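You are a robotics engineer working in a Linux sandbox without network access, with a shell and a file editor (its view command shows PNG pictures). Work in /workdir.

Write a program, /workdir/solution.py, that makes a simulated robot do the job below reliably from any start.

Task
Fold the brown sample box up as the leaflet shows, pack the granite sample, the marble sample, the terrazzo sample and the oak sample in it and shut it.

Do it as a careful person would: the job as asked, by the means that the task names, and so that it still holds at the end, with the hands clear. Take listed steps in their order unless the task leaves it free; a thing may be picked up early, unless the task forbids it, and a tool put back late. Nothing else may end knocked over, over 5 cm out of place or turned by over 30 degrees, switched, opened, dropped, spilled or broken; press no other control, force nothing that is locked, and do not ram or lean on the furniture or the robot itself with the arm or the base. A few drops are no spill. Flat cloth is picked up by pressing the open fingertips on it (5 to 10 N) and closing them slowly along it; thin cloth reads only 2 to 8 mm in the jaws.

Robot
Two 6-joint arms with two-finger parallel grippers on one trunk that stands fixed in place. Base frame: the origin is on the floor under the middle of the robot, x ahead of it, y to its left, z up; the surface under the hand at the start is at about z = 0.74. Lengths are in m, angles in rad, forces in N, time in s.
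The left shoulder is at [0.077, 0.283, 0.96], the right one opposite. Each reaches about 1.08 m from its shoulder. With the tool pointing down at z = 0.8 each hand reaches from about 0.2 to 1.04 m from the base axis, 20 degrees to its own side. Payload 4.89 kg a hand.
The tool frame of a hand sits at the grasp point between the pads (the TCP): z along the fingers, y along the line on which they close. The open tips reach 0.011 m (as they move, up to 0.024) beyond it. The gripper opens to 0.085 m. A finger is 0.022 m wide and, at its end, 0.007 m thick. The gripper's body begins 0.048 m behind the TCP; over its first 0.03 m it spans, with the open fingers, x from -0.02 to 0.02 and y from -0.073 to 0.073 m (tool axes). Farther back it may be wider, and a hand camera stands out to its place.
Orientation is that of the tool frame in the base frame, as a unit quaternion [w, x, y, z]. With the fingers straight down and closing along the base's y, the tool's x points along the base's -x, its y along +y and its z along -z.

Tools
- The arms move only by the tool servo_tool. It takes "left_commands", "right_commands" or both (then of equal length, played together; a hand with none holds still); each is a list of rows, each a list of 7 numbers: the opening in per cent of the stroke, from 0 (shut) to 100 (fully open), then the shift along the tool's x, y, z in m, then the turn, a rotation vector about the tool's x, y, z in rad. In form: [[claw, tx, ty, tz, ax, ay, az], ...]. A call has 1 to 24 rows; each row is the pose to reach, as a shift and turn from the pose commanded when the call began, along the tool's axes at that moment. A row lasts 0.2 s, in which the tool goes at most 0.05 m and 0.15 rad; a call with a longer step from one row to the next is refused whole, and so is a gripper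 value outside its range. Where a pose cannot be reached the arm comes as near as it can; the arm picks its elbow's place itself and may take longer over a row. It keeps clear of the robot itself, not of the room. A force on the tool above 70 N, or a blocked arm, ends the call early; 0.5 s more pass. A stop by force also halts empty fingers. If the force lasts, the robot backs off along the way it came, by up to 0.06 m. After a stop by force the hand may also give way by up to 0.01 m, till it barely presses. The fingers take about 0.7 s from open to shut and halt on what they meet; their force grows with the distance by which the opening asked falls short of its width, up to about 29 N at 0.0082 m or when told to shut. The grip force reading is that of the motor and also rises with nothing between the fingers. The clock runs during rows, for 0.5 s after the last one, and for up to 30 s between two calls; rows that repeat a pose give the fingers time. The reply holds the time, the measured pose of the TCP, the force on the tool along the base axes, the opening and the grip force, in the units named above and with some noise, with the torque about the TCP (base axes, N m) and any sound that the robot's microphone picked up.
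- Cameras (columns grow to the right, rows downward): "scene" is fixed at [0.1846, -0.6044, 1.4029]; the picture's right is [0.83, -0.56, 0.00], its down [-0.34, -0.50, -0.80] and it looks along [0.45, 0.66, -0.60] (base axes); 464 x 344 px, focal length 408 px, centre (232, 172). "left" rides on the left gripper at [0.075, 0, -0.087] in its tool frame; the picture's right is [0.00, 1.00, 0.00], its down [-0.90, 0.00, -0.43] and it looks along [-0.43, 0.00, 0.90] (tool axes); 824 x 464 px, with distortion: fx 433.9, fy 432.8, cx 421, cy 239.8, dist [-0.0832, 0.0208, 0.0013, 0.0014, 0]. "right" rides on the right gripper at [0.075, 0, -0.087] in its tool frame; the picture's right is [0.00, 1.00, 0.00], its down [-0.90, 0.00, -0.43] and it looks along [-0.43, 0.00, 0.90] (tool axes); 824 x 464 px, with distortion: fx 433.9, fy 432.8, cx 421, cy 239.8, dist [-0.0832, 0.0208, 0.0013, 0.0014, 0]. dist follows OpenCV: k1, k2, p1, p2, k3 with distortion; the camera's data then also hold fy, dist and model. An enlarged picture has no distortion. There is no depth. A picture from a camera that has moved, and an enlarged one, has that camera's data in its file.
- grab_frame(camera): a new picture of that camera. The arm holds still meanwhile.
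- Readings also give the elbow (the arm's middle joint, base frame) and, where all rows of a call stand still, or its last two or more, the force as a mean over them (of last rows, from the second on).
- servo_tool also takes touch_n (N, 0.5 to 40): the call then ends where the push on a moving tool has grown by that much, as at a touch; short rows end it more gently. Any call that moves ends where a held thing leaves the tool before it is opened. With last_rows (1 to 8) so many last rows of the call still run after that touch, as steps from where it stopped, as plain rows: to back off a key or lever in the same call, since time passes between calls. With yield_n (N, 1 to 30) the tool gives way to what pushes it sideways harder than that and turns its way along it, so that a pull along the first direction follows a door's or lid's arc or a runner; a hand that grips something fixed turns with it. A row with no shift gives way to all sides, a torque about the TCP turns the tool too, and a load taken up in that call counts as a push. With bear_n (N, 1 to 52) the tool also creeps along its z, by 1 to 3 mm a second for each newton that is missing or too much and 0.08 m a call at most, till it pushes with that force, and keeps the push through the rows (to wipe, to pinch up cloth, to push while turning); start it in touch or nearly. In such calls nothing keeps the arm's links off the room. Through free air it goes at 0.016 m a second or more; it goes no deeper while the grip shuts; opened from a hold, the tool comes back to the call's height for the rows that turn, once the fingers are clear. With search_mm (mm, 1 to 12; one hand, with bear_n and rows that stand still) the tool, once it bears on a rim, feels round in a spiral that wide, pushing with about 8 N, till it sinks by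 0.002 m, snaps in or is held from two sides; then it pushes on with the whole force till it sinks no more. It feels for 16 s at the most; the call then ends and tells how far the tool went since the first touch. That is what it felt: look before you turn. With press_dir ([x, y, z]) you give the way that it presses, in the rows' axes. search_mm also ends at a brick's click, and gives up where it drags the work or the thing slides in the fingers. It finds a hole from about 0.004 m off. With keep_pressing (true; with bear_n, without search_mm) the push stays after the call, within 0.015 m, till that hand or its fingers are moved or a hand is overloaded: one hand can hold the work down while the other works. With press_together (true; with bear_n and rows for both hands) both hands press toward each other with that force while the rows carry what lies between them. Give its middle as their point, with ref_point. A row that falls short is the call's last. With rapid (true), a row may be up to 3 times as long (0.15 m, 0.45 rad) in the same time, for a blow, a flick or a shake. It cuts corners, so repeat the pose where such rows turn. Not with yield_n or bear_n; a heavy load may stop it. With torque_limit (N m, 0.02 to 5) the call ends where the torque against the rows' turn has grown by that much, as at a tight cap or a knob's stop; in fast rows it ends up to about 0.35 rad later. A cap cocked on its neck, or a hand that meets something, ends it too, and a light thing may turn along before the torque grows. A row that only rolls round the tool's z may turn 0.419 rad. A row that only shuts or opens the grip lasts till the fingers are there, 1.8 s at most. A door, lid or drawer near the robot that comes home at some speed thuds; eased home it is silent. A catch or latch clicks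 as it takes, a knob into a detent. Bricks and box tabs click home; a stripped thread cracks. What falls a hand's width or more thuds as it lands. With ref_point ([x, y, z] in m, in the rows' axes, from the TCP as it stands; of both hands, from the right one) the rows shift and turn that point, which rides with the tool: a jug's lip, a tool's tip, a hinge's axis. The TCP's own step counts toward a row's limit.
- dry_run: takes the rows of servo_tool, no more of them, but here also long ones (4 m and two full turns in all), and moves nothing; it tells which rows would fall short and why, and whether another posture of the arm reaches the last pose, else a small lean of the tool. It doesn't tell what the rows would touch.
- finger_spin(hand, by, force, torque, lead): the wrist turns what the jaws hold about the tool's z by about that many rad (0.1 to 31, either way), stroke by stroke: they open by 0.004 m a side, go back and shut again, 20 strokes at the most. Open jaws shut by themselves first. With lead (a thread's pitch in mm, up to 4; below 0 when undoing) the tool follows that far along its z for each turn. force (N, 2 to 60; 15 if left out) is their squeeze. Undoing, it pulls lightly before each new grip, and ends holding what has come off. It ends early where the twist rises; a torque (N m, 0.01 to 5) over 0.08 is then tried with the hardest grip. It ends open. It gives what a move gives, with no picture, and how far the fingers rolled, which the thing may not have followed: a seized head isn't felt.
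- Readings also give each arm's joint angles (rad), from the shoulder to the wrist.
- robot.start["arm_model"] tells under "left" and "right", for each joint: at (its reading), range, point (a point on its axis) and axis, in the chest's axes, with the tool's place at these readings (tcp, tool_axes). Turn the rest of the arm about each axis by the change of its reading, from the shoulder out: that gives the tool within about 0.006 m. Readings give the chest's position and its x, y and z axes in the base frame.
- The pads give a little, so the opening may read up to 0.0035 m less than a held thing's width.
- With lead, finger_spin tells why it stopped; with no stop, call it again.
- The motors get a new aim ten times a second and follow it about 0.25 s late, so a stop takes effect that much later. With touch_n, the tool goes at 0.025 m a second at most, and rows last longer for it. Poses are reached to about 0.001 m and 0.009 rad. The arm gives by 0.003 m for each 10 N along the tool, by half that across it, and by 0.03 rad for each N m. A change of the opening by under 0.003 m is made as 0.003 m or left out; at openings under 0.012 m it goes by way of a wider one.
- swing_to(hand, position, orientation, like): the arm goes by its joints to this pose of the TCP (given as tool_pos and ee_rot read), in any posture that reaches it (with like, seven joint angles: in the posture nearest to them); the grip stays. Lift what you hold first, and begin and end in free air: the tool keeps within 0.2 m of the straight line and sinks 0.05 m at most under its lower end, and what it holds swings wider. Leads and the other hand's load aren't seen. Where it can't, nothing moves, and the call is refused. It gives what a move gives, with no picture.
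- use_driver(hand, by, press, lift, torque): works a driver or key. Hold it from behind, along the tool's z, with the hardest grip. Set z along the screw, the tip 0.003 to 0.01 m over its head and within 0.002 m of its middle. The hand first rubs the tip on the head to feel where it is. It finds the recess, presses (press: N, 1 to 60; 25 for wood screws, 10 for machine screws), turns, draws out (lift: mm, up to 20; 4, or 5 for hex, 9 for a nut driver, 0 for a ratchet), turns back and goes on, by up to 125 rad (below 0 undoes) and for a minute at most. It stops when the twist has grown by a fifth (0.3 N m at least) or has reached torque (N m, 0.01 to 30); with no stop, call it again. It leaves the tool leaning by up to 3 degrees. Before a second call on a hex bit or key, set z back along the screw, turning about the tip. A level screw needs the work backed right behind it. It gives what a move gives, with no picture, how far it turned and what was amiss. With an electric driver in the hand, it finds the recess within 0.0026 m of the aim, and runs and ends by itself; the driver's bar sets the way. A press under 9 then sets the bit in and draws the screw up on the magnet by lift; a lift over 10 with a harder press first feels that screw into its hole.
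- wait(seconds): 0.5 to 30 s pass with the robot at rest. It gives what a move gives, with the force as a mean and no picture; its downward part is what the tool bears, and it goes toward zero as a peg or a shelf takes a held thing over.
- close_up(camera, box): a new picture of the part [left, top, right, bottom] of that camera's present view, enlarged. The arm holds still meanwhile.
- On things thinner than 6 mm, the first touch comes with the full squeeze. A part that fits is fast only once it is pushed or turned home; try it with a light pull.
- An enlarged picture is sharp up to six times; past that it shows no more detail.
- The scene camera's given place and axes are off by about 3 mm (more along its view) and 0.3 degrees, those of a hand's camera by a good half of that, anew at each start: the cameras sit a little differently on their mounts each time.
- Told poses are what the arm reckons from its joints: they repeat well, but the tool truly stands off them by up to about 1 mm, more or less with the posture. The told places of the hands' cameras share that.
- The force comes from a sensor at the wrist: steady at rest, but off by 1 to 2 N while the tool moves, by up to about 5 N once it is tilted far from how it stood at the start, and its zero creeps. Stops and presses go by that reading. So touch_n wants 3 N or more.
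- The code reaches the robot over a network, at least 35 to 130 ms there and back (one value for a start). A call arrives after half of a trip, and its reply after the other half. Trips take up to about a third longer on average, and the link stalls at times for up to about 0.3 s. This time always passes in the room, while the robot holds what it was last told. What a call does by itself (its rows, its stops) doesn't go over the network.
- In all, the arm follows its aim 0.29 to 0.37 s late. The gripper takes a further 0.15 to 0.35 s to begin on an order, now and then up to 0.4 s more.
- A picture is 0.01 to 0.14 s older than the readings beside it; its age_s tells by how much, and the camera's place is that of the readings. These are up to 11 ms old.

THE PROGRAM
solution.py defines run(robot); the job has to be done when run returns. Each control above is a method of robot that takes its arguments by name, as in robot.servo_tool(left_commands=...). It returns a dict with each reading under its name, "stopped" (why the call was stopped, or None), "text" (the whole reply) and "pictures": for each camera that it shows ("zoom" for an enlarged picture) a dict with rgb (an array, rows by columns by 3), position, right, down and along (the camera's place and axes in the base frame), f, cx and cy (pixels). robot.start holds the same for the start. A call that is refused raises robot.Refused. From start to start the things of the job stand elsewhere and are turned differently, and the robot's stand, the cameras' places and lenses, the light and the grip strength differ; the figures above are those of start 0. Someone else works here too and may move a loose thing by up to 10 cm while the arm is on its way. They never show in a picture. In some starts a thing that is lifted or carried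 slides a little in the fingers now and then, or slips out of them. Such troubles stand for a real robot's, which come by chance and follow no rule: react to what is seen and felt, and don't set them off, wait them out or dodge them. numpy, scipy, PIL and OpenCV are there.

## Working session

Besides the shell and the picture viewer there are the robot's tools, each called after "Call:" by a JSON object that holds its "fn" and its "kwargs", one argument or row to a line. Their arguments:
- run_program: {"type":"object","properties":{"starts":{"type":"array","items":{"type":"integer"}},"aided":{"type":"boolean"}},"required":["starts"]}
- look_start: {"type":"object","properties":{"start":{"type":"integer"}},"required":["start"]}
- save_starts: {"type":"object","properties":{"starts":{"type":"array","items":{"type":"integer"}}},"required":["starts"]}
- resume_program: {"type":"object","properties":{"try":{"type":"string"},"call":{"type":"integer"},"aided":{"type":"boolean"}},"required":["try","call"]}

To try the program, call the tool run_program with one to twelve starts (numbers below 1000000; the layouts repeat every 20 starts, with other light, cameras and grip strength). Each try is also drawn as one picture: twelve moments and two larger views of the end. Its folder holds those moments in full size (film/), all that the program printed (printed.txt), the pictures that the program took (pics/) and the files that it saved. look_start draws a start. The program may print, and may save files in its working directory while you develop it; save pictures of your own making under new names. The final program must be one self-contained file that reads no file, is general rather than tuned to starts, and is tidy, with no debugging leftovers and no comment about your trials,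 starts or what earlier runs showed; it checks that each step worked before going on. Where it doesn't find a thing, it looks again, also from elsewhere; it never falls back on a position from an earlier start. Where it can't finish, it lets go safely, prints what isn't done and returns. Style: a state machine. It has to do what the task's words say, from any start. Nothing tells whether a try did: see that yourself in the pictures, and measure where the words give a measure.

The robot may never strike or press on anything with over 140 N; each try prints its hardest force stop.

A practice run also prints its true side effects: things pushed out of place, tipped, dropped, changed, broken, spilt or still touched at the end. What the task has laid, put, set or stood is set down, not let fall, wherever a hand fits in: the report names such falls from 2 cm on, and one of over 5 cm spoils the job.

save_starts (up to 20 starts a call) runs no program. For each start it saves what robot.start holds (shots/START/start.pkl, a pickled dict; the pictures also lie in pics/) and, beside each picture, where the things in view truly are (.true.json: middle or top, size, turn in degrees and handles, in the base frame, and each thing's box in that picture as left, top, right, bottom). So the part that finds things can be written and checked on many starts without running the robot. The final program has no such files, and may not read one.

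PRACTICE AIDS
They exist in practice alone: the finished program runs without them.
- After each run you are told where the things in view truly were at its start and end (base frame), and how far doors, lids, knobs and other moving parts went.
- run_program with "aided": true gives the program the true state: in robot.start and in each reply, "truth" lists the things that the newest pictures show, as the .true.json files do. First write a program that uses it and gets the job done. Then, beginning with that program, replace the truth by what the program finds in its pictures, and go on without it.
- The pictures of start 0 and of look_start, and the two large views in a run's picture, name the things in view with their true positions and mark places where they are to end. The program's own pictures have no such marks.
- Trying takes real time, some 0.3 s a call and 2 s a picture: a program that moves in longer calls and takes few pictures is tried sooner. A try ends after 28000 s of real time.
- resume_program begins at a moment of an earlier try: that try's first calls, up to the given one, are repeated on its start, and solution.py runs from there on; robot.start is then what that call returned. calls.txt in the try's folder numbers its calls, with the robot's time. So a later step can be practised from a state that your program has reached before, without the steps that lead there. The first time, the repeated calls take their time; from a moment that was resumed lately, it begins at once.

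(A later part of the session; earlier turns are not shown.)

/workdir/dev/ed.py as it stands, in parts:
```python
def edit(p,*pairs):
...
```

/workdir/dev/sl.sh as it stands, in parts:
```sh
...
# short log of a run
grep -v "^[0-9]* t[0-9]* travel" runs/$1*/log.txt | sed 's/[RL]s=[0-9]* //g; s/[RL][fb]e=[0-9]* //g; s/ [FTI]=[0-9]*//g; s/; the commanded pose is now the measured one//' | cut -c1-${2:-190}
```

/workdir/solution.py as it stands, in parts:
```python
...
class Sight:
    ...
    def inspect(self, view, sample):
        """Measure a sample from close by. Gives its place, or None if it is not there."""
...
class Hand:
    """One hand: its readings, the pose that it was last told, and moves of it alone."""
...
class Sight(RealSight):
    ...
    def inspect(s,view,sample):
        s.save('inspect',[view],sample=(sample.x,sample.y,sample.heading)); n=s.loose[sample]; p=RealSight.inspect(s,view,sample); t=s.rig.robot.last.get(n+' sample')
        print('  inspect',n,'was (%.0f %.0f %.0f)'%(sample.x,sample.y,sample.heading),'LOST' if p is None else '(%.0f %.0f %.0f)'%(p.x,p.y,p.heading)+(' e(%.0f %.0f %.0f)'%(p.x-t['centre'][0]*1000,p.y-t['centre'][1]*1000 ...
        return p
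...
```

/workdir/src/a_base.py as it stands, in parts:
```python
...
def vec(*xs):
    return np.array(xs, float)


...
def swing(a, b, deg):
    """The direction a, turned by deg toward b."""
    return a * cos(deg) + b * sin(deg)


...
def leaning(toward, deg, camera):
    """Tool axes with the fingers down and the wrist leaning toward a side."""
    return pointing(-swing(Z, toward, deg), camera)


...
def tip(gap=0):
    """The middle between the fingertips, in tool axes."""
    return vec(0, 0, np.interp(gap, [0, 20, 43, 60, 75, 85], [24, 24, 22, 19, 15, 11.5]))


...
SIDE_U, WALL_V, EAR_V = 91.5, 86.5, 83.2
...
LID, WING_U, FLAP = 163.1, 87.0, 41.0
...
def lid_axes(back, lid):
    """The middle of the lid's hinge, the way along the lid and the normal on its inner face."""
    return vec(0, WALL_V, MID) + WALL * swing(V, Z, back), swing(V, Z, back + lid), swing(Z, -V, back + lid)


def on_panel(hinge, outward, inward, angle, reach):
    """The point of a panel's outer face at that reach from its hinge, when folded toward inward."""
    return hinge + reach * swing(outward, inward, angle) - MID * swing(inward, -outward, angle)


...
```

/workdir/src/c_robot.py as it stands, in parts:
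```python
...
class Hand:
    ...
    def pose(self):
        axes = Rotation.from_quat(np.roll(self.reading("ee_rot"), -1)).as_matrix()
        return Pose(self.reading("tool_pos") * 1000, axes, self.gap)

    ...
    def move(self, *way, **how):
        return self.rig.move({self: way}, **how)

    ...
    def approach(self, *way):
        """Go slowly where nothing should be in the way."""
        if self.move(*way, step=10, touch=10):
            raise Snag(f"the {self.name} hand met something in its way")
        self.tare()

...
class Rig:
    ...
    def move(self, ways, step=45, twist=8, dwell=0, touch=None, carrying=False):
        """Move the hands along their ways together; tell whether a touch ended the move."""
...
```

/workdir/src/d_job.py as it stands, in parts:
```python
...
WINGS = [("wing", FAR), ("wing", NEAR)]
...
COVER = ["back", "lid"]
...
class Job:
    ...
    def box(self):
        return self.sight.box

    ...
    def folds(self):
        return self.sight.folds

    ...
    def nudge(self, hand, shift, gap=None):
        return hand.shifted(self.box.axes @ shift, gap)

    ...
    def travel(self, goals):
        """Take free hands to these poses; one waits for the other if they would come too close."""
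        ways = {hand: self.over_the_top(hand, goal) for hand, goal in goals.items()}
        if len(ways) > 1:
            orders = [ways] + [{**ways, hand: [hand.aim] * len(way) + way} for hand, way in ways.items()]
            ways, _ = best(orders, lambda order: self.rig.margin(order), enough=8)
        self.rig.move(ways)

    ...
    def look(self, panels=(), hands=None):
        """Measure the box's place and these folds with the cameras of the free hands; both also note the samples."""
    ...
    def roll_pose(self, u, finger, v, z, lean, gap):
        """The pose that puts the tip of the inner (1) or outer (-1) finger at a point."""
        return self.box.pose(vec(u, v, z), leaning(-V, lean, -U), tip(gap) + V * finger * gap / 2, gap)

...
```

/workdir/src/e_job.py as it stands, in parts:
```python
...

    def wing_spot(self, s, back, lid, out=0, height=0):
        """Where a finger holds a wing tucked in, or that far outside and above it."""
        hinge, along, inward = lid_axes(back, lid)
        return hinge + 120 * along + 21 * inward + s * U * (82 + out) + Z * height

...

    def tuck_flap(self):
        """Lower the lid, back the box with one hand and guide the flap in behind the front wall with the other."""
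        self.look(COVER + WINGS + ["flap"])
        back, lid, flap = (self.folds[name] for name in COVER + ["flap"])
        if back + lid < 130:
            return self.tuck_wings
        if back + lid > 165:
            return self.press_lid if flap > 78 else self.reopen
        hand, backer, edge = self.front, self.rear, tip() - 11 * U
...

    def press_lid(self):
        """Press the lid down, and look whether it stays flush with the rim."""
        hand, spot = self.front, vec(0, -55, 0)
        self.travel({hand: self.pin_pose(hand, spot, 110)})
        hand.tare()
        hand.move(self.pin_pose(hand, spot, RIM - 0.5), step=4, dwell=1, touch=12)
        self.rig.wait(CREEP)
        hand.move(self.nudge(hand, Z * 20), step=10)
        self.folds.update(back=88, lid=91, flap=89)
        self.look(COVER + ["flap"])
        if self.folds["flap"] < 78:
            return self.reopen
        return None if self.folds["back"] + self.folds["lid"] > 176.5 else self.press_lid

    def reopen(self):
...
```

```bash
cd /workdir; grep -n "tuck_flap\|press_lid\|reopen" runs/047_start176/log.txt | cut -c1-220 | head -60; cat dev/build.py; cat dev/mock3.py
```

```text
311:419 t841 travel<tuck_flap A(-0 -160 180)F(-1 0 -0) B(0 81 114)F(1 -1 -0) Rs=90 Ls=90 Rbe=90 Lbe=90 T=93 B=90 Lid=60 Fl=62 Rw=87 Lw=88 |-1 -0
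312:420 t843 approach<tuck_flap A(-0 -160 180)F(-1 0 -0) B(0 62 79)F(0 -0 -0) Rs=90 Ls=90 Rbe=90 Lbe=90 T=93 B=90 Lid=60 Fl=62 Rw=87 Lw=88 |-1 -0
313:421 t845 tuck_flap A(-0 -160 180)F(-1 -0 -0) B(1 57 66)F(1 2 4) Rs=90 Ls=90 Rbe=90 Lbe=90 T=93 B=90 Lid=66 Fl=62 Rw=88 Lw=88 |-1 -0
314:422 t847 tuck_flap A(-0 -160 180)F(-1 0 -1) B(0 119 78)F(0 -1 -1) Rs=90 Ls=90 Rbe=90 Lbe=90 T=93 B=90 Lid=66 Fl=62 Rw=88 Lw=88 |-1 -0
315:423 t850 approach<tuck_flap A(-0 -160 180)F(-1 0 -0) B(0 115 36)F(-0 -1 -1) Rs=90 Ls=90 Rbe=90 Lbe=90 T=93 B=90 Lid=66 Fl=62 Rw=88 Lw=88 |-1 -0
316:424 t851 tuck_flap A(-0 -160 180)F(-1 -0 -0) B(-0 98 35)F(0 3 0) Rs=90 Ls=90 Rbe=90 Lbe=90 T=93 B=90 Lid=66 Fl=62 Rw=88 Lw=88 |-1 -0
317:425 t852 tuck_flap A(-0 -111 122)F(-1 -1 -0) B(-0 97 35)F(-0 1 0) Rbe=90 Lbe=90 F=89 T=93 I=86 B=90 Lid=66 Fl=62 Rw=88 Lw=88 |-1 -0
318:426 t854 approach<tuck_flap A(-0 -95 106)F(-1 -0 -0) B(0 97 35)F(0 2 0) Rfe=90 Lfe=90 Rbe=90 Lbe=90 F=89 T=93 I=86 B=90 Lid=66 Fl=62 |-1 -0
319:427 t859 tuck_flap A(-0 -84 53)F(-1 -2 4) B(0 98 35)F(1 3 0) Rfe=90 Lfe=90 Rbe=90 Lbe=90 F=89 T=93 I=86 B=90 Lid=76 Fl=102 |-1 -0
320:428 t861 tuck_flap A(-0 -124 112)F(-1 1 -0) B(0 98 35)F(0 2 0) Rfe=90 Lfe=90 Rbe=90 Lbe=90 F=89 T=93 I=86 B=90 Lid=76 Fl=94 |-1 -0
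321:429 t864 tuck_flap A(-0 -124 112)F(-0 0 -1) B(-0 118 95)F(0 0 -0) Rfe=90 Lfe=90 Rbe=90 Lbe=90 F=89 T=93 I=86 B=90 Lid=76 Fl=94 |-1 -0
324:434 t874 travel<press_lid A(1 -46 116)F(-0 0 0) Rs=90 Rfe=90 Lfe=90 F=89 T=93 I=86 Lid=76 Fl=94 Rw=88 Lw=88 |-1 -0
325:435 t876 press_lid A(0 -45 92)F(1 2 2) Rs=90 Rfe=90 Lfe=90 F=89 T=93 I=86 Lid=78 Fl=91 Rw=88 Lw=88 |-1 -1
326:436 t883 press_lid A(-0 -45 92)F(1 2 2) Rs=90 Rfe=90 Lfe=90 F=89 T=93 I=86 Lid=78 Fl=91 Rw=88 Lw=88 |-1 -1
327:437 t884 press_lid A(-1 -46 111)F(0 0 -1) Ls=90 Rfe=90 Lfe=90 F=89 T=93 I=86 Lid=78 Fl=91 Rw=88 Lw=88 |-1 -1
330:442 t894 travel<press_lid A(-0 -46 115)F(0 0 0) Rs=90 Rfe=90 Lfe=90 F=89 T=93 I=86 Lid=78 Fl=91 Rw=88 Lw=88 |-1 -1
331:443 t897 press_lid A(-0 -45 93)F(1 2 2) Rs=90 Rfe=90 Lfe=90 F=89 T=93 I=86 Lid=80 Fl=89 Rw=88 Lw=88 |-1 -1
332:444 t903 press_lid A(-0 -46 93)F(1 2 2) Rs=90 Rfe=90 Lfe=90 F=89 T=93 I=86 Lid=80 Fl=89 Rw=88 Lw=88 |-1 -1
333:445 t904 press_lid A(-1 -46 112)F(0 0 -1) Ls=90 Rfe=90 Lfe=90 F=89 T=93 I=86 Lid=80 Fl=89 Rw=88 Lw=88 |-1 -1
336:450 t914 travel<press_lid A(0 -46 116)F(-0 0 -0) Rs=90 Rfe=90 Lfe=90 F=89 T=93 I=86 Lid=80 Fl=89 Rw=88 Lw=88 |-1 -1
337:451 t917 press_lid A(0 -46 92)F(1 1 2) Rs=90 Rfe=90 Lfe=90 F=89 T=93 I=86 Lid=80 Fl=89 Rw=88 Lw=88 |-1 -1
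338:452 t923 press_lid A(0 -46 93)F(1 0 2) Rs=90 Rfe=90 Lfe=90 F=89 T=93 I=86 Lid=80 Fl=89 Rw=88 Lw=88 |-1 -1
339:453 t924 press_lid A(-0 -46 113)F(0 0 -1) Rs=90 Rfe=90 Lfe=90 F=89 T=93 I=86 Lid=80 Fl=89 Rw=88 Lw=88 |-1 -1
342:458 t934 travel<press_lid A(-0 -45 115)F(1 -0 -0) Rs=90 Rfe=90 Lfe=90 F=89 T=93 I=86 Lid=80 Fl=89 Rw=88 Lw=88 |-1 -1
343:459 t936 press_lid A(-0 -45 92)F(-0 1 2) Rs=90 Rfe=90 Lfe=90 F=89 T=93 I=86 Lid=80 Fl=89 Rw=88 Lw=88 |-1 -1
344:460 t943 press_lid A(0 -45 92)F(0 1 2) Rs=90 Rfe=90 Lfe=90 F=89 T=93 I=86 Lid=80 Fl=89 Rw=88 Lw=88 |-1 -1
345:461 t944 press_lid A(0 -45 112)F(0 0 -1) Rs=90 Rfe=90 Lfe=90 F=89 T=93 I=86 Lid=80 Fl=89 Rw=88 Lw=88 |-1 -1
348:466 t954 travel<press_lid A(-0 -46 115)F(-0 0 0) Rs=90 Rfe=90 Lfe=90 F=89 T=93 I=86 Lid=80 Fl=89 Rw=88 Lw=88 |-1 -1
349:467 t957 press_lid A(0 -46 92)F(0 0 1) Rs=90 Rfe=90 Lfe=90 F=89 T=93 I=86 Lid=80 Fl=89 Rw=88 Lw=88 |-1 -1
350:468 t963 press_lid A(0 -46 92)F(1 0 1) Rs=90 Rfe=90 Lfe=90 F=89 T=93 I=86 Lid=80 Fl=89 Rw=88 Lw=88 |-1 -1
351:469 t964 press_lid A(-1 -46 112)F(0 0 -1) Ls=90 Rfe=90 Lfe=90 F=89 T=93 I=86 Lid=80 Fl=89 Rw=88 Lw=88 |-1 -1
354:474 t975 travel<press_lid A(0 -45 115)F(0 0 0) Rs=90 Rfe=90 Lfe=90 F=89 T=93 I=86 Lid=80 Fl=89 Rw=88 Lw=88 |-1 -1
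355:475 t977 press_lid A(0 -45 92)F(0 1 1) Rs=90 Rfe=90 Lfe=90 F=89 T=93 I=86 Lid=80 Fl=89 Rw=88 Lw=88 |-1 -1
356:476 t984 press_lid A(0 -45 92)F(0 1 2) Rs=90 Rfe=90 Lfe=90 F=89 T=93 I=86 Lid=80 Fl=89 Rw=88 Lw=88 |-1 -1
357:477 t985 press_lid A(-0 -45 112)F(-0 -0 -1) Rs=90 Rfe=90 Lfe=90 F=89 T=93 I=86 Lid=80 Fl=89 Rw=88 Lw=88 |-1 -1
"""build.py dev|final [stop=STATE] [resume=STATE run=034_start6] [extra=file]"""
import sys,pickle,numpy as np
mode=sys.argv[1]; o=dict(a.split('=') for a in sys.argv[2:])
parts=['a_base','b_vision','c_robot','d_job','e_job']+['z_aid']*(mode=='dev')
s='\n\n\n'.join(open('/workdir/src/%s.py'%p).read().strip('\n') for p in parts).replace('\n\n\n    # ---- packing','\n\n    # ---- packing')+'\n'
if 'stop' in o: s+='STOP=%r\n'%o['stop']
if 'resume' in o:
    sys.path.insert(0,'/workdir/dev'); import vt
    n=int(o['run'].split('start')[1]); st=pickle.load(open('/workdir/shots/%d/start.pkl'%(n if n<40 else n%20),'rb'))
    import os
    if os.path.exists('runs/%s/look001.pkl'%o['run']):
        S=vt.Sight(vt.R); a,b=[[vt.mk(S,v) for v in vt.looks.load('runs/%s/look%03d.pkl'%(o['run'],k))['views']] for k in(1,2)]; S.find_blank(a); S.calibrate(b); S.find_leaflet(a+b)
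    else:
        import fv; S,vs=fv.survey(o['run']); S.find_leaflet(vs)
    import json,glob; T0={t['name']:t for f in glob.glob('/workdir/shots/%d/pics/*.true.json'%(n%20)) for t in json.load(open(f))['things'] if t['name'].endswith('sample')}; s+='T0=%r\n'%T0
    def pl(x): return {k:pl(v) for k,v in x.items()} if isinstance(x,dict) else np.array(x).tolist()
    s+='RESUME=%r; START0=%r\nCAMS=%r\nLEAFPTS=%r\n'%(o['resume'],pl({k:st[k] for k in('arm_model','chest position')}),[[pl(c.offset),pl(c.cast),c.gain] for c in S.cameras.values()],pl(np.int32(S.leaflet)))
if 'extra' in o: s+=open(o['extra']).read()
open('/workdir/solution.py','w').write(s); compile(s,'solution.py','exec')
"""run the whole Job against an ideal robot for many layouts; report clearances by state"""
import sys,os,builtins,inspect,time; sys.path.insert(0,'/workdir/dev'); os.chdir('/tmp')
import kin,pickle
from multiprocessing import Pool
exec(''.join(open('/workdir/src/'+f).read()+'\n' for f in('a_base.py','b_vision.py','c_robot.py','d_job.py','e_job.py')))
src=open('/workdir/src/z_aid.py').read(); exec(src[src.index("SHORT="):src.index("class Spy")]); exec(src[src.index("def true_place"):src.index("RealSight=")])
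OUT=[]
def print(*a): OUT.append(' '.join(map(str,a)))
STATES=[n for n in dir(Job) if n.startswith(('survey','raise_','make_','fold_ears','fold_wings','fold_flap','roll_front','pack','tuck_','press_','reopen'))]
class M(kin.Mock):
    def __init__(s,n):
        s.job=None; super().__init__(n); st=pickle.load(open('/workdir/shots/%d/start.pkl'%n,'rb')); s.start.update({k:st[k] for k in('arm_model','chest position')})
    def reply(s):
        r=super().reply(); r['text']='click'
        for h,a in s.arm.items(): r[h+'_joint angles']=np.insert(a.q,2,0)
        return r
    def servo_tool(s,**kw):
        fs=[x.function for x in inspect.stack(0)]; s.tag=([f for f in fs if f in STATES]+['back_off'])[0]; s.free='travel' in fs
        for h in s.arm:
            r=np.array(kw.get(h+'_commands',[[0]*7]))
            assert len(r)<=24
            q=Rotation.from_rotvec(np.vstack([[0,0,0],r[:,4:]])); assert (q[:-1].inv()*q[1:]).magnitude().max()<=.15 and np.linalg.norm(np.diff(np.vstack([[0,0,0],r[:,1:4]]),axis=0),axis=1).max()<=.05
        if s.free: s.tree=cKDTree(box_points(s.job.box,s.job.folds)/1000); s.moving=[h for h in s.arm if h+'_commands' in kw]
        return super().servo_tool(**kw)
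    def check(s):
        super().check()
        if s.free:
            for h in s.moving:
                S,n=s.arm[h].spheres(s.gap[h]); d=s.tree.query(S[:,:3])[0]-S[:,3]
                if s.arm[h].last[0][2]>.74+.12: s.rec('box',d.min()*1000,h[0]+n[d.argmin()])
kin.LIM.update(box=8,samp=3,leaf=20,arms=17,lim=4,sv=25,table=10)
Hand.bear=lambda s,*a,**k: True
Hand.force=property(lambda s: (s.rig.job.box.axes@vec(20*np.sign(s.rig.job.box.where(s.aim)[0]),-20,20)))
def _gap(s):
    f=sys._getframe(1); n=f.f_code.co_name
    return s.rig.robot.gap[s.name] or (3 if n in('pinch','grip_card') else 9 if n=='roll_front' else f.f_locals['width'] if n=='take_sample' else f.f_locals['slot'].width if n=='carry' else 0)
Hand.gap=property(lambda s: (lambda f: s.rig.robot.gap[s.name] if s.rig.robot.gap[s.name]>7.5 else (3 if f.f_code.co_name in('pinch','grip_card') else 9 if f.f_code.co_name=='roll_front' else f.f_locals['width'] if f.f_code.co_name=='take_sample' else f.f_locals['slot'].width if f.f_code.co_name=='carry' else s.rig.robot.gap[s.name]))(sys._getframe(1)))
RS=Sight
class Sight(RS):
    def take(s,hand): return None
    def find_blank(s,v):
        b=true_place(s.rig.robot.T); s.box=b; return True
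    def calibrate(s,v): return True
    def follow(s,v,p):
        if s.folds['front']>30 and not hasattr(s,'crept'): s.crept=1; s.box=Place(s.box.x+CREPT,s.box.y,s.box.heading,s.box.sense)
        return True
    def find_leaflet(s,v):
        y0,x0,y1,x1=np.array(LEAF[s.rig.robot.n])*1000; line=np.linspace((x0,y0,TABLE),(x1,y1,TABLE),75); f=unit(np.cross(Z,line[-1]-line[0])); f*=np.sign(f[0])
        s.leaflet=np.vstack([line+r*swing(Z,f,LEAFLET_LEAN) for r in range(0,320,8)])
    def spot_samples(s,v):
        if not s.loose and not s.packed:
            for n in SAMPLE_NAMES:
                t=s.rig.robot.T[n+' sample']; s.loose[Place(t['centre'][0]*1000,t['centre'][1]*1000,t['yaw'])]=n
    def inspect(s,v,p): del s.rig.robot.T[s.loose[p]+' sample']; return p
CREPT=10
_best=best
def best(options,f,enough=6):
    options=list(options); o=_best(options,f,enough); fn=inspect.stack(0)[1].function; fn=inspect.stack(0)[2].function if fn=='choose' else fn
    sh=lambda x: [sh(y) for y in x] if isinstance(x,tuple) else getattr(x,'name',x)
    if fn=='travel':
        if o[0] is not options[0] or o[1]<enough: print('travel<'+[x.function for x in inspect.stack(0) if x.function in STATES][0],[x is o[0] for x in options].index(True),'%.0f'%o[1],'(%.0f)'%f(options[0]))
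    elif VERB or o[1]<enough: print(fn,sh(o[0]),'%.0f'%o[1])
    return o
_pc=Job.plan_carry
def pc(s,sample,slot):
    t=time.time(); o=_pc(s,sample,slot)
    if VERB or o is None: print('carry',s.sight.loose[sample],slot[:2],o and (o.hand.name,o.take,o.put,o.height,[d[0] for d in o.detour[:1]]),'%.1fs'%(time.time()-t))
    return o
Job.plan_carry=pc
VERB='-v' in sys.argv
def one(n):
    OUT.clear(); m=M(n); job=Job(m); m.job=job; job.rig.job=job
    try: job.run()
    except Exception as e:
        import traceback; print(traceback.format_exc()[-400:])
    m.arm=m.job=m.tree=m.start=None; m.out=list(OUT); return m
if __name__=='__main__':
    ns=[int(a) for a in sys.argv[1:] if a.isdigit()] or range(20)
    with Pool(2) as p: ms=p.map(one,ns,1)
    kin.report(ms); builtins.print('t',ms[0].t)
    for m in ms:
        if m.out: builtins.print(m.n,'; '.join(dict.fromkeys(m.out))[:1500])
```

```bash
cd /workdir; tail -50 runs/047_start176/calls.txt | cut -c1-100 | head -5; sed -n 400,450p runs/047_start176/calls.txt | cut -c1-80
```

```text
432 867.1 s grab_frame
433 867.4 s grab_frame
434 874.0 s servo_tool
435 876.4 s servo_tool
436 883.0 s wait
400 805.1 s dry_run
401 805.5 s dry_run
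402 805.9 s dry_run
403 806.0 s dry_run
404 808.8 s servo_tool
405 810.7 s servo_tool
406 813.4 s servo_tool
407 818.9 s servo_tool
408 822.0 s servo_tool
409 824.3 s servo_tool
410 824.5 s dry_run
411 826.9 s servo_tool
412 827.0 s grab_frame
413 827.2 s grab_frame
414 831.2 s dry_run
415 832.7 s servo_tool
416 832.8 s grab_frame
417 833.0 s grab_frame
418 837.4 s dry_run
419 841.1 s servo_tool
420 843.4 s servo_tool
421 845.3 s servo_tool
422 847.2 s servo_tool
423 849.6 s servo_tool
424 851.3 s servo_tool
425 852.4 s servo_tool
426 854.0 s servo_tool
427 858.9 s servo_tool
428 861.4 s servo_tool
429 863.5 s servo_tool
430 863.6 s dry_run
431 867.1 s servo_tool
432 867.1 s grab_frame
433 867.4 s grab_frame
434 874.0 s servo_tool
435 876.4 s servo_tool
436 883.0 s wait
437 884.1 s servo_tool
438 884.2 s dry_run
439 887.7 s servo_tool
440 887.8 s grab_frame
441 888.0 s grab_frame
442 894.2 s servo_tool
443 896.6 s servo_tool
444 903.2 s wait
445 904.3 s servo_tool
446 904.5 s dry_run
447 908.0 s servo_tool
448 908.0 s grab_frame
449 908.3 s grab_frame
450 914.3 s servo_tool
```

```bash
cd /workdir; for d in runs/047_start*; do echo $d $(grep -h "see.* \(tuck_flap\|press_lid\)" $d/log.txt | sed 's/.*e\[[^]]*\]//; s/wi[NF]=[^ ]*//g' | head -4 | tr '\n' '|'); done
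```

```text
runs/047_start167
runs/047_start168
runs/047_start169
runs/047_start172
runs/047_start175
runs/047_start176
runs/047_start180
runs/047_start182
runs/047_start185
runs/047_start186
runs/047_start190
runs/047_start193
```

```bash
cd /workdir; grep -h "see0" runs/047_start176/log.txt | tail -12 | cut -c1-200; for d in runs/047_start*; do echo $d $(grep -h "see0" $d/log.txt | tail -3| sed 's/.*e\[[^]]*\]//; s/wi[NF]=[^ ]*//g' | head -4 | tr '\n' '|'); done
```

```text
  see037 look q[97 93] box(546 -39 4.5) e[-0.   0.5  0.1] ba=39(-1) li=23(+1)
  see039 look q[97 94] box(546 -39 4.5) e[0.  0.2 0.1] ba=38(-1) li=24(+1)
  see040 look q[98 94] box(546 -39 4.5) e[-0.3  0.3  0.1] ba=39(-1) li=23(+1) wiF=63(+1) wiN=63(+0)
  see041 look q[97 96] box(549 -42 2.7) e[0.6 0.4 0. ] ba=92(+1) li=59(-1) wiF=89(+1) wiN=88(+0)
  see042 look q[95 97] box(549 -42 2.8) e[0.6 0.5 0.1] ba=92(+1) li=59(-1) wiF=89(+2) wiN=88(+0) fl=63(+1)
  see043 look q[96 96] box(549 -42 2.8) e[ 0.9  0.  -0.2] ba=91(+1) li=76(+0) wiF=88 wiN=88(-0) fl=100(+6) BAD
  see044 look q[97 96] box(549 -42 2.8) e[ 0.7  0.7 -0.1] ba=89(+1) li=78(+0) fl=93(+2)
  see045 look q[97 95] box(549 -42 2.8) e[ 0.7  0.8 -0.1] ba=87(+1) li=80(-0) fl=93(+4)
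  see046 look q[96 95] box(549 -42 2.8) e[ 0.9  0.8 -0.1] ba=87(+1) li=80(-0) fl=93(+4)
  see047 look q[97 95] box(549 -42 2.8) e[ 0.7  0.7 -0.2] ba=87(+1) li=80(-0) fl=93(+4)
  see048 look q[97 97] box(549 -42 2.8) e[ 0.7  0.7 -0.2] ba=87(+1) li=80(-0) fl=93(+4)
  see049 look q[96 96] box(549 -42 2.8) e[ 0.8  0.8 -0. ] ba=87(+1) li=80(-0) fl=93(+4)
runs/047_start167 ba=93(+2) li=60(-2) fl=65(+2)| ba=90(+1) li=83(-0) fl=99(+5)| ba=90(+2) li=87(-5) fl=89(+1)|
runs/047_start168 ba=92(+2) li=60(-1) fl=63(+2)| ba=91(+2) li=78(-0) fl=100(+5)| ba=89(+2) li=89(-4) fl=89(+2)|
runs/047_start169 ba=91(+1) li=61(-0) fl=62(+0)| ba=89(+0) li=84(-0) fl=97(+4)| ba=88(+0) li=90(-3) fl=89(+2)|
runs/047_start172 ba=91(+1) li=61(+0) fl=63(+1)| ba=89(+1) li=85(+1) fl=98(+4)| ba=88(+0) li=90(-2) fl=89(+1)|
runs/047_start175 ba=91(+0) li=61(-0) fl=62(+0)| ba=88(+0) li=84(-0) fl=97(+5)| ba=87(-0) li=90(-3) fl=89(+2)|
runs/047_start176 ba=87(+1) li=80(-0) fl=93(+4)| ba=87(+1) li=80(-0) fl=93(+4)| ba=87(+1) li=80(-0) fl=93(+4)|
runs/047_start180 ba=89(-0) li=63(+1) fl=61(-1)| ba=88(-0) li=84(+0) fl=96(+2)| ba=87(-1) li=90(-2) fl=89(+1)|
runs/047_start182 ba=91(+1) li=61(-0) fl=63(+1)| ba=89(+1) li=85(-0) fl=96(+3)| ba=88(+0) li=90(-2) fl=89(+2)|
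runs/047_start185 ba=90(+0) li=60(+0) fl=63(+0)| ba=89(+0) li=84(+1) fl=97(+4)| ba=87(-1) li=90(-2) fl=89(+2)|
runs/047_start186 ba=91(+0) li=61(+0) fl=63(+1)| ba=89(-0) li=84(+1) fl=98(+4)| ba=88(-0) li=90(-2) fl=89(+1)|
runs/047_start190 ba=90(-0) li=62(+0) fl=62(-0)| ba=89(-0) li=83(+0) fl=97(+3)| ba=88(-1) li=90(-2) fl=89(+1)|
runs/047_start193 ba=91(+1) li=61(-0) fl=62(+0)| ba=89(+0) li=84(-0) fl=97(+3)| ba=88(+0) li=90(-3) fl=89(+2)|
```

```bash
cd /workdir; cp -r src src_bak3; cat > /tmp/ed1.py <<'EOF'
import sys; sys.path.insert(0,'dev')
from ed import edit
edit('e_job.py',(('    def tuck_flap(self):','    def press_lid(self):'),'''    def flap_hook_pose(self, lid, flap, height=0, gap=23):
        """The open jaws lie round the flap's hinge: one finger on the flap, the other on the lid."""
        hinge, along, inward = lid_axes(90, lid)
        _, v, z = on_panel(hinge + LID * along, along, inward, flap, 15) + height * swing(Z, -V, 32)
        return self.roll_pose(0, -1, v, z, 32, gap)

    def tuck_flap(self):
        """Back the box with one hand; with the other, lower the lid and guide the flap in behind the front wall."""
        self.look(COVER + WINGS + ["flap"])
        back, lid, flap = (self.folds[name] for name in COVER + ["flap"])
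        if back + lid < 130:
            return self.tuck_wings
        if back + lid > 165 and flap < 78:
            return self.reopen
        if back + lid > 169.5:
            return self.press_lid
        hand, backer, lid = self.front, self.rear, max(lid, back + lid - 90)

        def behind(v, z):
            return self.box.pose(vec(0, v, z), leaning(V, 15, V), tip() - 11 * U, 0)

        self.travel({backer: behind(108, 90), hand: self.flap_hook_pose(lid, flap, 60)})
        backer.approach(behind(104, 38))
        backer.move(behind(WALL_V, 38), step=4)
        hand.approach(self.flap_hook_pose(lid, flap, 18))
        path = [(lid, flap), (max(lid, 66), flap), (max(lid, 68), 90), (max(lid, 68), 108), (78, 106), (83, 98)]
        hand.move(*[self.flap_hook_pose(*p) for p in path], step=3, dwell=1)
        hand.move(self.flap_hook_pose(83, 98, 20), self.flap_hook_pose(83, 98, 60), step=10)
        backer.move(self.nudge(backer, 15 * V), self.nudge(backer, 20 * V + Z * 60), step=15)
        self.folds.update(back=89, lid=83, flap=94)
        return self.tuck_flap

'''),
('''        if self.folds["flap"] < 78:
            return self.reopen
        return None if self.folds["back"] + self.folds["lid"] > 176.5 else self.press_lid
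''','''        shut = self.folds["back"] + self.folds["lid"] > 176.5 and self.folds["flap"] > 78
        return None if shut else self.tuck_flap
'''))
EOF
python3 /tmp/ed1.py; cat dev/ed.py; sed -n '/def flap_hook_pose/,/def reopen/p' src/e_job.py
```

```text
def edit(p,*pairs):
    p='/workdir/src/'+p; s=open(p).read()
    for a,b in pairs:
        if isinstance(a,tuple):
            i=s.index(a[0]); j=s.index(a[1],i) if a[1] else len(s); s=s[:i]+b+s[j:]
        else:
            assert a in s,a
            s=s.replace(a,b)
    open(p,'w').write(s)
    def flap_hook_pose(self, lid, flap, height=0, gap=23):
        """The open jaws lie round the flap's hinge: one finger on the flap, the other on the lid."""
        hinge, along, inward = lid_axes(90, lid)
        _, v, z = on_panel(hinge + LID * along, along, inward, flap, 15) + height * swing(Z, -V, 32)
        return self.roll_pose(0, -1, v, z, 32, gap)

    def tuck_flap(self):
        """Back the box with one hand; with the other, lower the lid and guide the flap in behind the front wall."""
        self.look(COVER + WINGS + ["flap"])
        back, lid, flap = (self.folds[name] for name in COVER + ["flap"])
        if back + lid < 130:
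            return self.tuck_wings
        if back + lid > 165 and flap < 78:
            return self.reopen
        if back + lid > 169.5:
            return self.press_lid
        hand, backer, lid = self.front, self.rear, max(lid, back + lid - 90)

        def behind(v, z):
            return self.box.pose(vec(0, v, z), leaning(V, 15, V), tip() - 11 * U, 0)

        self.travel({backer: behind(108, 90), hand: self.flap_hook_pose(lid, flap, 60)})
        backer.approach(behind(104, 38))
        backer.move(behind(WALL_V, 38), step=4)
        hand.approach(self.flap_hook_pose(lid, flap, 18))
        path = [(lid, flap), (max(lid, 66), flap), (max(lid, 68), 90), (max(lid, 68), 108), (78, 106), (83, 98)]
        hand.move(*[self.flap_hook_pose(*p) for p in path], step=3, dwell=1)
        hand.move(self.flap_hook_pose(83, 98, 20), self.flap_hook_pose(83, 98, 60), step=10)
        backer.move(self.nudge(backer, 15 * V), self.nudge(backer, 20 * V + Z * 60), step=15)
        self.folds.update(back=89, lid=83, flap=94)
        return self.tuck_flap

    def press_lid(self):
        """Press the lid down, and look whether it stays flush with the rim."""
        hand, spot = self.front, vec(0, -55, 0)
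        self.travel({hand: self.pin_pose(hand, spot, 110)})
        hand.tare()
        hand.move(self.pin_pose(hand, spot, RIM - 0.5), step=4, dwell=1, touch=12)
        self.rig.wait(CREEP)
        hand.move(self.nudge(hand, Z * 20), step=10)
        self.folds.update(back=88, lid=91, flap=89)
        self.look(COVER + ["flap"])
        shut = self.folds["back"] + self.folds["lid"] > 176.5 and self.folds["flap"] > 78
        return None if shut else self.tuck_flap

    def reopen(self):
```

```bash
cd /workdir; cat > /tmp/ed1.py <<'EOF'
import sys; sys.path.insert(0,'dev')
from ed import edit
edit('e_job.py',
('max(lid, back + lid - 90)','back + lid - 90'),
('''        path = [(lid, flap), (max(lid, 66), flap), (max(lid, 68), 90), (max(lid, 68), 108), (78, 106), (83, 98)]
''','''        path = [(lid, flap), (max(lid, 68), flap), (max(lid, 68), 114), (78, 112), (83, 102)]
'''),('(83, 98, ','(83, 102, '),('height=0, gap=23):','height=0):'),('v, z, 32, gap)','v, z, 32, 23)'))
EOF
python3 /tmp/ed1.py; cat > dev/e13.py <<'EOF'

# stepped flap tuck
_mv=Hand.move
def _move(s,*way,**how):
    if inspect.stack(0)[1].function=='tuck_flap' and len(way)==5:
        for p in way: _mv(s,p,**how)
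        return
    return _mv(s,*way,**how)
Hand.move=_move
EOF
python3 dev/build.py dev resume=tuck_flap run=047_start176 extra=dev/e13.py; ls -la solution.py
```

```text
-rw-r--r-- 1 agent agent 145755 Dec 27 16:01 solution.py
```

Call:
{"fn": "resume_program", "kwargs": {
  "try": "047_start176",
  "call": 413,
  "aided": true
}}

```text
start 176: the program ran to its end; ended at 883 s after 32 calls; force stops 0; side effects: none; picture: runs/048_start176/film.png
truly, at the start (base frame, m): brown sample box middle [0.535, -0.033, 0.741], turned 4.0 degrees; granite sample middle [0.609, 0.339, 0.75], turned -3.0 degrees; brown sample box inside top [0.535, -0.032, 0.743], turned 4.0 degrees; marble sample middle [0.678, 0.249, 0.75], turned 40.0 degrees; terrazzo sample middle [0.556, -0.441, 0.75], turned -10.0 degrees; oak sample middle [0.608, -0.315, 0.75], turned 70.0 degrees; brown sample box lid flap middle [0.512, 0.284, 0.741], turned to 0.0 degrees (shut 90.0, open 0.0); brown sample box right lid wing middle [0.625, 0.194, 0.741], turned to 0.0 degrees (shut 90.0, open 0.0); brown sample box lid middle [0.519, 0.183, 0.741], turned to 0.0 degrees (shut 90.0, open 0.0); brown sample box left lid wing middle [0.413, 0.179, 0.741], turned to 0.0 degrees (shut 90.0, open 0.0); brown sample box right back ear middle [0.643, 0.085, 0.741], turned to 0.0 degrees (shut 90.0, open 0.0); brown sample box back wall middle [0.527, 0.078, 0.741], turned to -0.0 degrees (shut 90.0, open 0.0); brown sample box right front ear middle [0.659, -0.137, 0.741], turned to -0.0 degrees (shut 90.0, open 0.0); brown sample box inner wall middle [0.547, -0.2, 0.741], turned to 0.0 degrees (shut 90.0, open 0.0); brown sample box wall top middle [0.545, -0.172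, 0.741], turned to -0.0 degrees (shut 90.0, open 0.0); leaflet middle [0.872, -0.045, 0.873], turned -98.0 degrees
truly, at the end (base frame, m): brown sample box middle [0.548, -0.044, 0.741], turned 3.0 degrees; brown sample box inside top [0.548, -0.042, 0.743], turned 3.0 degrees; brown sample box wall top middle [0.553, -0.127, 0.79], turned to 93.2 degrees (shut 90.0, open 0.0); brown sample box left back ear middle [0.48, 0.036, 0.766], turned to 89.5 degrees (shut 90.0, open 0.0); brown sample box left front ear middle [0.49, -0.13, 0.766], turned to 89.6 degrees (shut 90.0, open 0.0); brown sample box lid flap middle [0.552, -0.12, 0.771], turned to 88.7 degrees (shut 90.0, open 0.0); brown sample box back wall middle [0.544, 0.043, 0.766], turned to 88.8 degrees (shut 90.0, open 0.0); brown sample box lid middle [0.548, -0.038, 0.791], turned to 91.1 degrees (shut 90.0, open 0.0); brown sample box front wall middle [0.553, -0.131, 0.766], turned to 89.4 degrees (shut 90.0, open 0.0); brown sample box inner wall middle [0.552, -0.123, 0.766], turned to 86.0 degrees (shut 90.0, open 0.0); brown sample box left lid wing middle [0.461, -0.046, 0.772], turned to 87.8 degrees (shut 90.0, open 0.0); brown sample box left side middle [0.457, -0.049, 0.766], turned to 89.6 degrees (shut 90.0, open 0.0); brown sample box right lid wing middle [0.636, -0.037, 0.772], turned to 87.8 degrees (shut 90.0, open 0.0); brown sample box right side middle [0.64, -0.039, 0.766], turned to 89.5 degrees (shut 90.0, open 0.0)
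truly, parts that move: brown sample box lid flap turns from 90 (shut) to 0 (open) degrees: 0 at the start, 0 to 107.3 on the way, 88.7 at the end; brown sample box right lid wing turns from 90 (shut) to 0 (open) degrees: 0 at the start, 0 to 107.5 on the way, 87.8 at the end; brown sample box lid turns from 90 (shut) to 0 (open) degrees: 0 at the start, -0.9 to 91.1 on the way, 91.1 at the end; brown sample box left lid wing turns from 90 (shut) to 0 (open) degrees: 0 at the start, -0.5 to 107.7 on the way, 87.8 at the end; brown sample box right back ear turns from 90 (shut) to 0 (open) degrees: 0 at the start, -0.2 to 151.9 on the way, 90 at the end; brown sample box back wall turns from 90 (shut) to 0 (open) degrees: -0 at the start, -1.6 to 90.5 on the way, 88.8 at the end; brown sample box right front ear turns from 90 (shut) to 0 (open) degrees: -0 at the start, -0 to 152.6 on the way, 89.6 at the end; brown sample box inner wall turns from 90 (shut) to 0 (open) degrees: 0 at the start, 0 to 121.3 on the way, 86 at the end
snags 0 end t 883.1 Rs=90 Ls=90 Lfe=90 Lbe=90 F=89 T=93 I=86 B=89 Lid=91 Fl=89 Rw=88 Lw=88
```

```bash
cd /workdir; sed 's/R[a-z]*e=[0-9]* //g; s/L[a-z]*e=[0-9]* //g; s/[RL]s=[0-9]* //g' runs/048_start176/log.txt | cut -c1-170
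```

```text
5 t829 travel<look F=89 T=93 I=86 B=90 Lid=60 Fl=62 Lw=88 |0 0
  see001 look q[96 97] box(548 -42 2.8) e[0.2 0.4 0. ] ba=92(+1) li=59(-1) wiF=85(-2) wiN=88(+0) fl=64(+1)
9 t836 travel<tuck_flap A(0 -90 181)F(-3 -0 -1)g23.2 B(-0 118 87)F(-0 1 0) F=89 T=93 I=86 B=90 Lid=60 Fl=62 Rw=87 Lw=88 |-0 -0
10 t838 _move<approach A(0 -90 181)F(-3 -0 -1)g23.2 B(-1 114 35)F(-0 1 1) F=89 T=93 I=86 B=90 Lid=60 Fl=62 Rw=87 Lw=88 |-0 -0
11 t840 _move<tuck_flap A(0 -90 181)F(-3 -1 -1)g23.2 B(0 98 35)F(-0 1 -1) F=89 T=93 I=86 B=90 Lid=60 Fl=62 Rw=87 Lw=88 |-0 -0
12 t842 _move<approach A(0 -69 145)F(-3 -0 -1)g23.2 B(0 98 35)F(-0 1 -0) F=89 T=93 I=86 B=90 Lid=59 Fl=62 Rw=87 Lw=88 |-0 -0
13 t844 _move<tuck_flap A(-0 -59 130)F(1 -2 1)g23.2 B(0 98 35)F(0 1 -0) F=89 T=93 I=86 B=90 Lid=59 Fl=67 Rw=87 Lw=88 |-0 -0
14 t847 _move<tuck_flap A(-0 -67 109)F(0 0 1)g23.2 B(0 98 35)F(0 0 -0) F=89 T=93 I=86 B=90 Lid=66 Fl=72 Rw=88 Lw=88 |-0 -0
15 t849 _move<tuck_flap A(0 -57 104)F(-1 -4 2)g23.6 B(0 99 35)F(0 3 -0) F=89 T=93 I=86 B=90 Lid=67 Fl=102 Rw=88 Lw=88 |-0 -0
16 t852 _move<tuck_flap A(-0 -63 76)F(-1 -5 3)g24.5 B(0 99 35)F(0 6 -1) F=89 T=93 I=86 B=89 Lid=78 Fl=100 Rw=88 Lw=88 |-0 -0
17 t854 _move<tuck_flap A(0 -66 62)F(1 -3 2)g24.5 B(0 99 35)F(0 4 -0) F=89 T=93 I=86 B=90 Lid=83 Fl=95 Rw=88 Lw=88 |-0 -0
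18 t855 _move<tuck_flap A(-0 -75 77)F(0 1 -0)g23.2 B(-0 98 35)F(-0 3 -0) F=89 T=93 I=86 B=90 Lid=83 Fl=94 Rw=88 Lw=88 |-0 -1 !['stopped in row 3 (right hand): the held th
19 t856 _move<tuck_flap A(-0 -97 112)F(0 0 -1)g23.2 B(-0 97 35)F(0 1 -1) F=89 T=93 I=86 B=90 Lid=83 Fl=94 Rw=88 Lw=88 |-0 -2
20 t858 _move<tuck_flap A(-0 -97 112)F(0 0 -1)g23.2 B(-0 116 95)F(0 -0 -1) F=89 T=93 I=86 B=90 Lid=83 Fl=94 Rw=88 Lw=88 |-0 -2
22 t862 travel<look F=89 T=93 I=86 B=90 Lid=83 Fl=94 Rw=88 Lw=88 |-0 -2
  see002 look q[97 95] box(549 -43 2.9) e[ 0.9  0.8 -0.1] ba=91(+1) li=83(-0) wiF=83(-4) wiN=88(-0) fl=98(+4)
25 t868 travel<press_lid A(-0 -46 115)F(1 -0 0) F=89 T=93 I=86 B=90 Lid=83 Fl=94 Rw=88 Lw=88 |-1 -1
26 t872 _move<press_lid A(1 -46 58)F(-0 1 1) F=89 T=93 I=86 B=89 Lid=91 Fl=89 Rw=88 Lw=88 |-1 -1
27 t878 press_lid A(1 -46 58)F(-0 1 0) F=89 T=93 I=86 B=89 Lid=91 Fl=89 Rw=88 Lw=88 |-1 -1
28 t880 _move<press_lid A(0 -46 77)F(-0 1 -1) F=89 T=93 I=86 B=89 Lid=91 Fl=89 Rw=88 Lw=88 |-1 -1
30 t883 travel<look F=89 T=93 I=86 B=89 Lid=91 Fl=89 Rw=88 Lw=88 |-1 -1
  see003 look q[97 96] box(549 -43 2.9) e[ 0.7  0.6 -0.1] ba=90(+1) li=88(-3) fl=89(+0)
```

Call:
{"fn": "resume_program", "kwargs": {
  "try": "047_start176",
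  "call": 455,
  "aided": true
}}

```text
start 176: the program ran to its end; ended at 980 s after 31 calls; force stops 0; side effects: none; picture: runs/049_start176/film.png
truly, at the start (base frame, m): brown sample box middle [0.535, -0.033, 0.741], turned 4.0 degrees; granite sample middle [0.609, 0.339, 0.75], turned -3.0 degrees; brown sample box inside top [0.535, -0.032, 0.743], turned 4.0 degrees; marble sample middle [0.678, 0.249, 0.75], turned 40.0 degrees; terrazzo sample middle [0.556, -0.441, 0.75], turned -10.0 degrees; oak sample middle [0.608, -0.315, 0.75], turned 70.0 degrees; brown sample box lid flap middle [0.512, 0.284, 0.741], turned to 0.0 degrees (shut 90.0, open 0.0); brown sample box right lid wing middle [0.625, 0.194, 0.741], turned to 0.0 degrees (shut 90.0, open 0.0); brown sample box lid middle [0.519, 0.183, 0.741], turned to 0.0 degrees (shut 90.0, open 0.0); brown sample box left lid wing middle [0.413, 0.179, 0.741], turned to 0.0 degrees (shut 90.0, open 0.0); brown sample box right back ear middle [0.643, 0.085, 0.741], turned to 0.0 degrees (shut 90.0, open 0.0); brown sample box back wall middle [0.527, 0.078, 0.741], turned to -0.0 degrees (shut 90.0, open 0.0); brown sample box right front ear middle [0.659, -0.137, 0.741], turned to -0.0 degrees (shut 90.0, open 0.0); brown sample box inner wall middle [0.547, -0.2, 0.741], turned to 0.0 degrees (shut 90.0, open 0.0); brown sample box wall top middle [0.545, -0.172, 0.741], turned to -0.0 degrees (shut 90.0, open 0.0); leaflet middle [0.872, -0.045, 0.873], turned -98.0 degrees
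truly, at the end (base frame, m): brown sample box middle [0.549, -0.045, 0.741], turned 3.0 degrees; brown sample box wall top middle [0.553, -0.129, 0.79], turned to 93.0 degrees (shut 90.0, open 0.0); brown sample box left back ear middle [0.48, 0.035, 0.766], turned to 89.4 degrees (shut 90.0, open 0.0); brown sample box left front ear middle [0.491, -0.132, 0.766], turned to 89.6 degrees (shut 90.0, open 0.0); brown sample box lid flap middle [0.553, -0.12, 0.77], turned to 87.0 degrees (shut 90.0, open 0.0); brown sample box lid middle [0.548, -0.038, 0.79], turned to 92.6 degrees (shut 90.0, open 0.0); brown sample box back wall middle [0.544, 0.042, 0.766], turned to 87.4 degrees (shut 90.0, open 0.0); brown sample box front wall middle [0.553, -0.132, 0.766], turned to 89.4 degrees (shut 90.0, open 0.0); brown sample box inner wall middle [0.553, -0.125, 0.766], turned to 86.1 degrees (shut 90.0, open 0.0); brown sample box left lid wing middle [0.461, -0.046, 0.771], turned to 87.8 degrees (shut 90.0, open 0.0); brown sample box left side middle [0.457, -0.05, 0.766], turned to 89.5 degrees (shut 90.0, open 0.0); brown sample box right lid wing middle [0.636, -0.037, 0.771], turned to 87.8 degrees (shut 90.0, open 0.0); brown sample box right side middle [0.64, -0.04, 0.766], turned to 89.5 degrees (shut 90.0, open 0.0)
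truly, parts that move: brown sample box lid flap turns from 90 (shut) to 0 (open) degrees: 0 at the start, 0 to 101.6 on the way, 87 at the end; brown sample box right lid wing turns from 90 (shut) to 0 (open) degrees: 0 at the start, 0 to 87.8 on the way, 87.8 at the end; brown sample box lid turns from 90 (shut) to 0 (open) degrees: 0 at the start, 0 to 92.6 on the way, 92.6 at the end; brown sample box left lid wing turns from 90 (shut) to 0 (open) degrees: 0 at the start, 0 to 87.8 on the way, 87.8 at the end; brown sample box right back ear turns from 90 (shut) to 0 (open) degrees: 0 at the start, 0 to 0 on the way, 0 at the end; brown sample box back wall turns from 90 (shut) to 0 (open) degrees: -0 at the start, -0 to 90.5 on the way, 87.4 at the end; brown sample box right front ear turns from 90 (shut) to 0 (open) degrees: -0 at the start, -0 to -0 on the way, -0 at the end; brown sample box inner wall turns from 90 (shut) to 0 (open) degrees: 0 at the start, 0 to 86.1 on the way, 86.1 at the end
snags 0 end t 979.9 Rs=90 Ls=90 Lfe=90 Lbe=89 F=89 T=93 I=86 B=87 Lid=93 Fl=87 Rw=88 Lw=88
```

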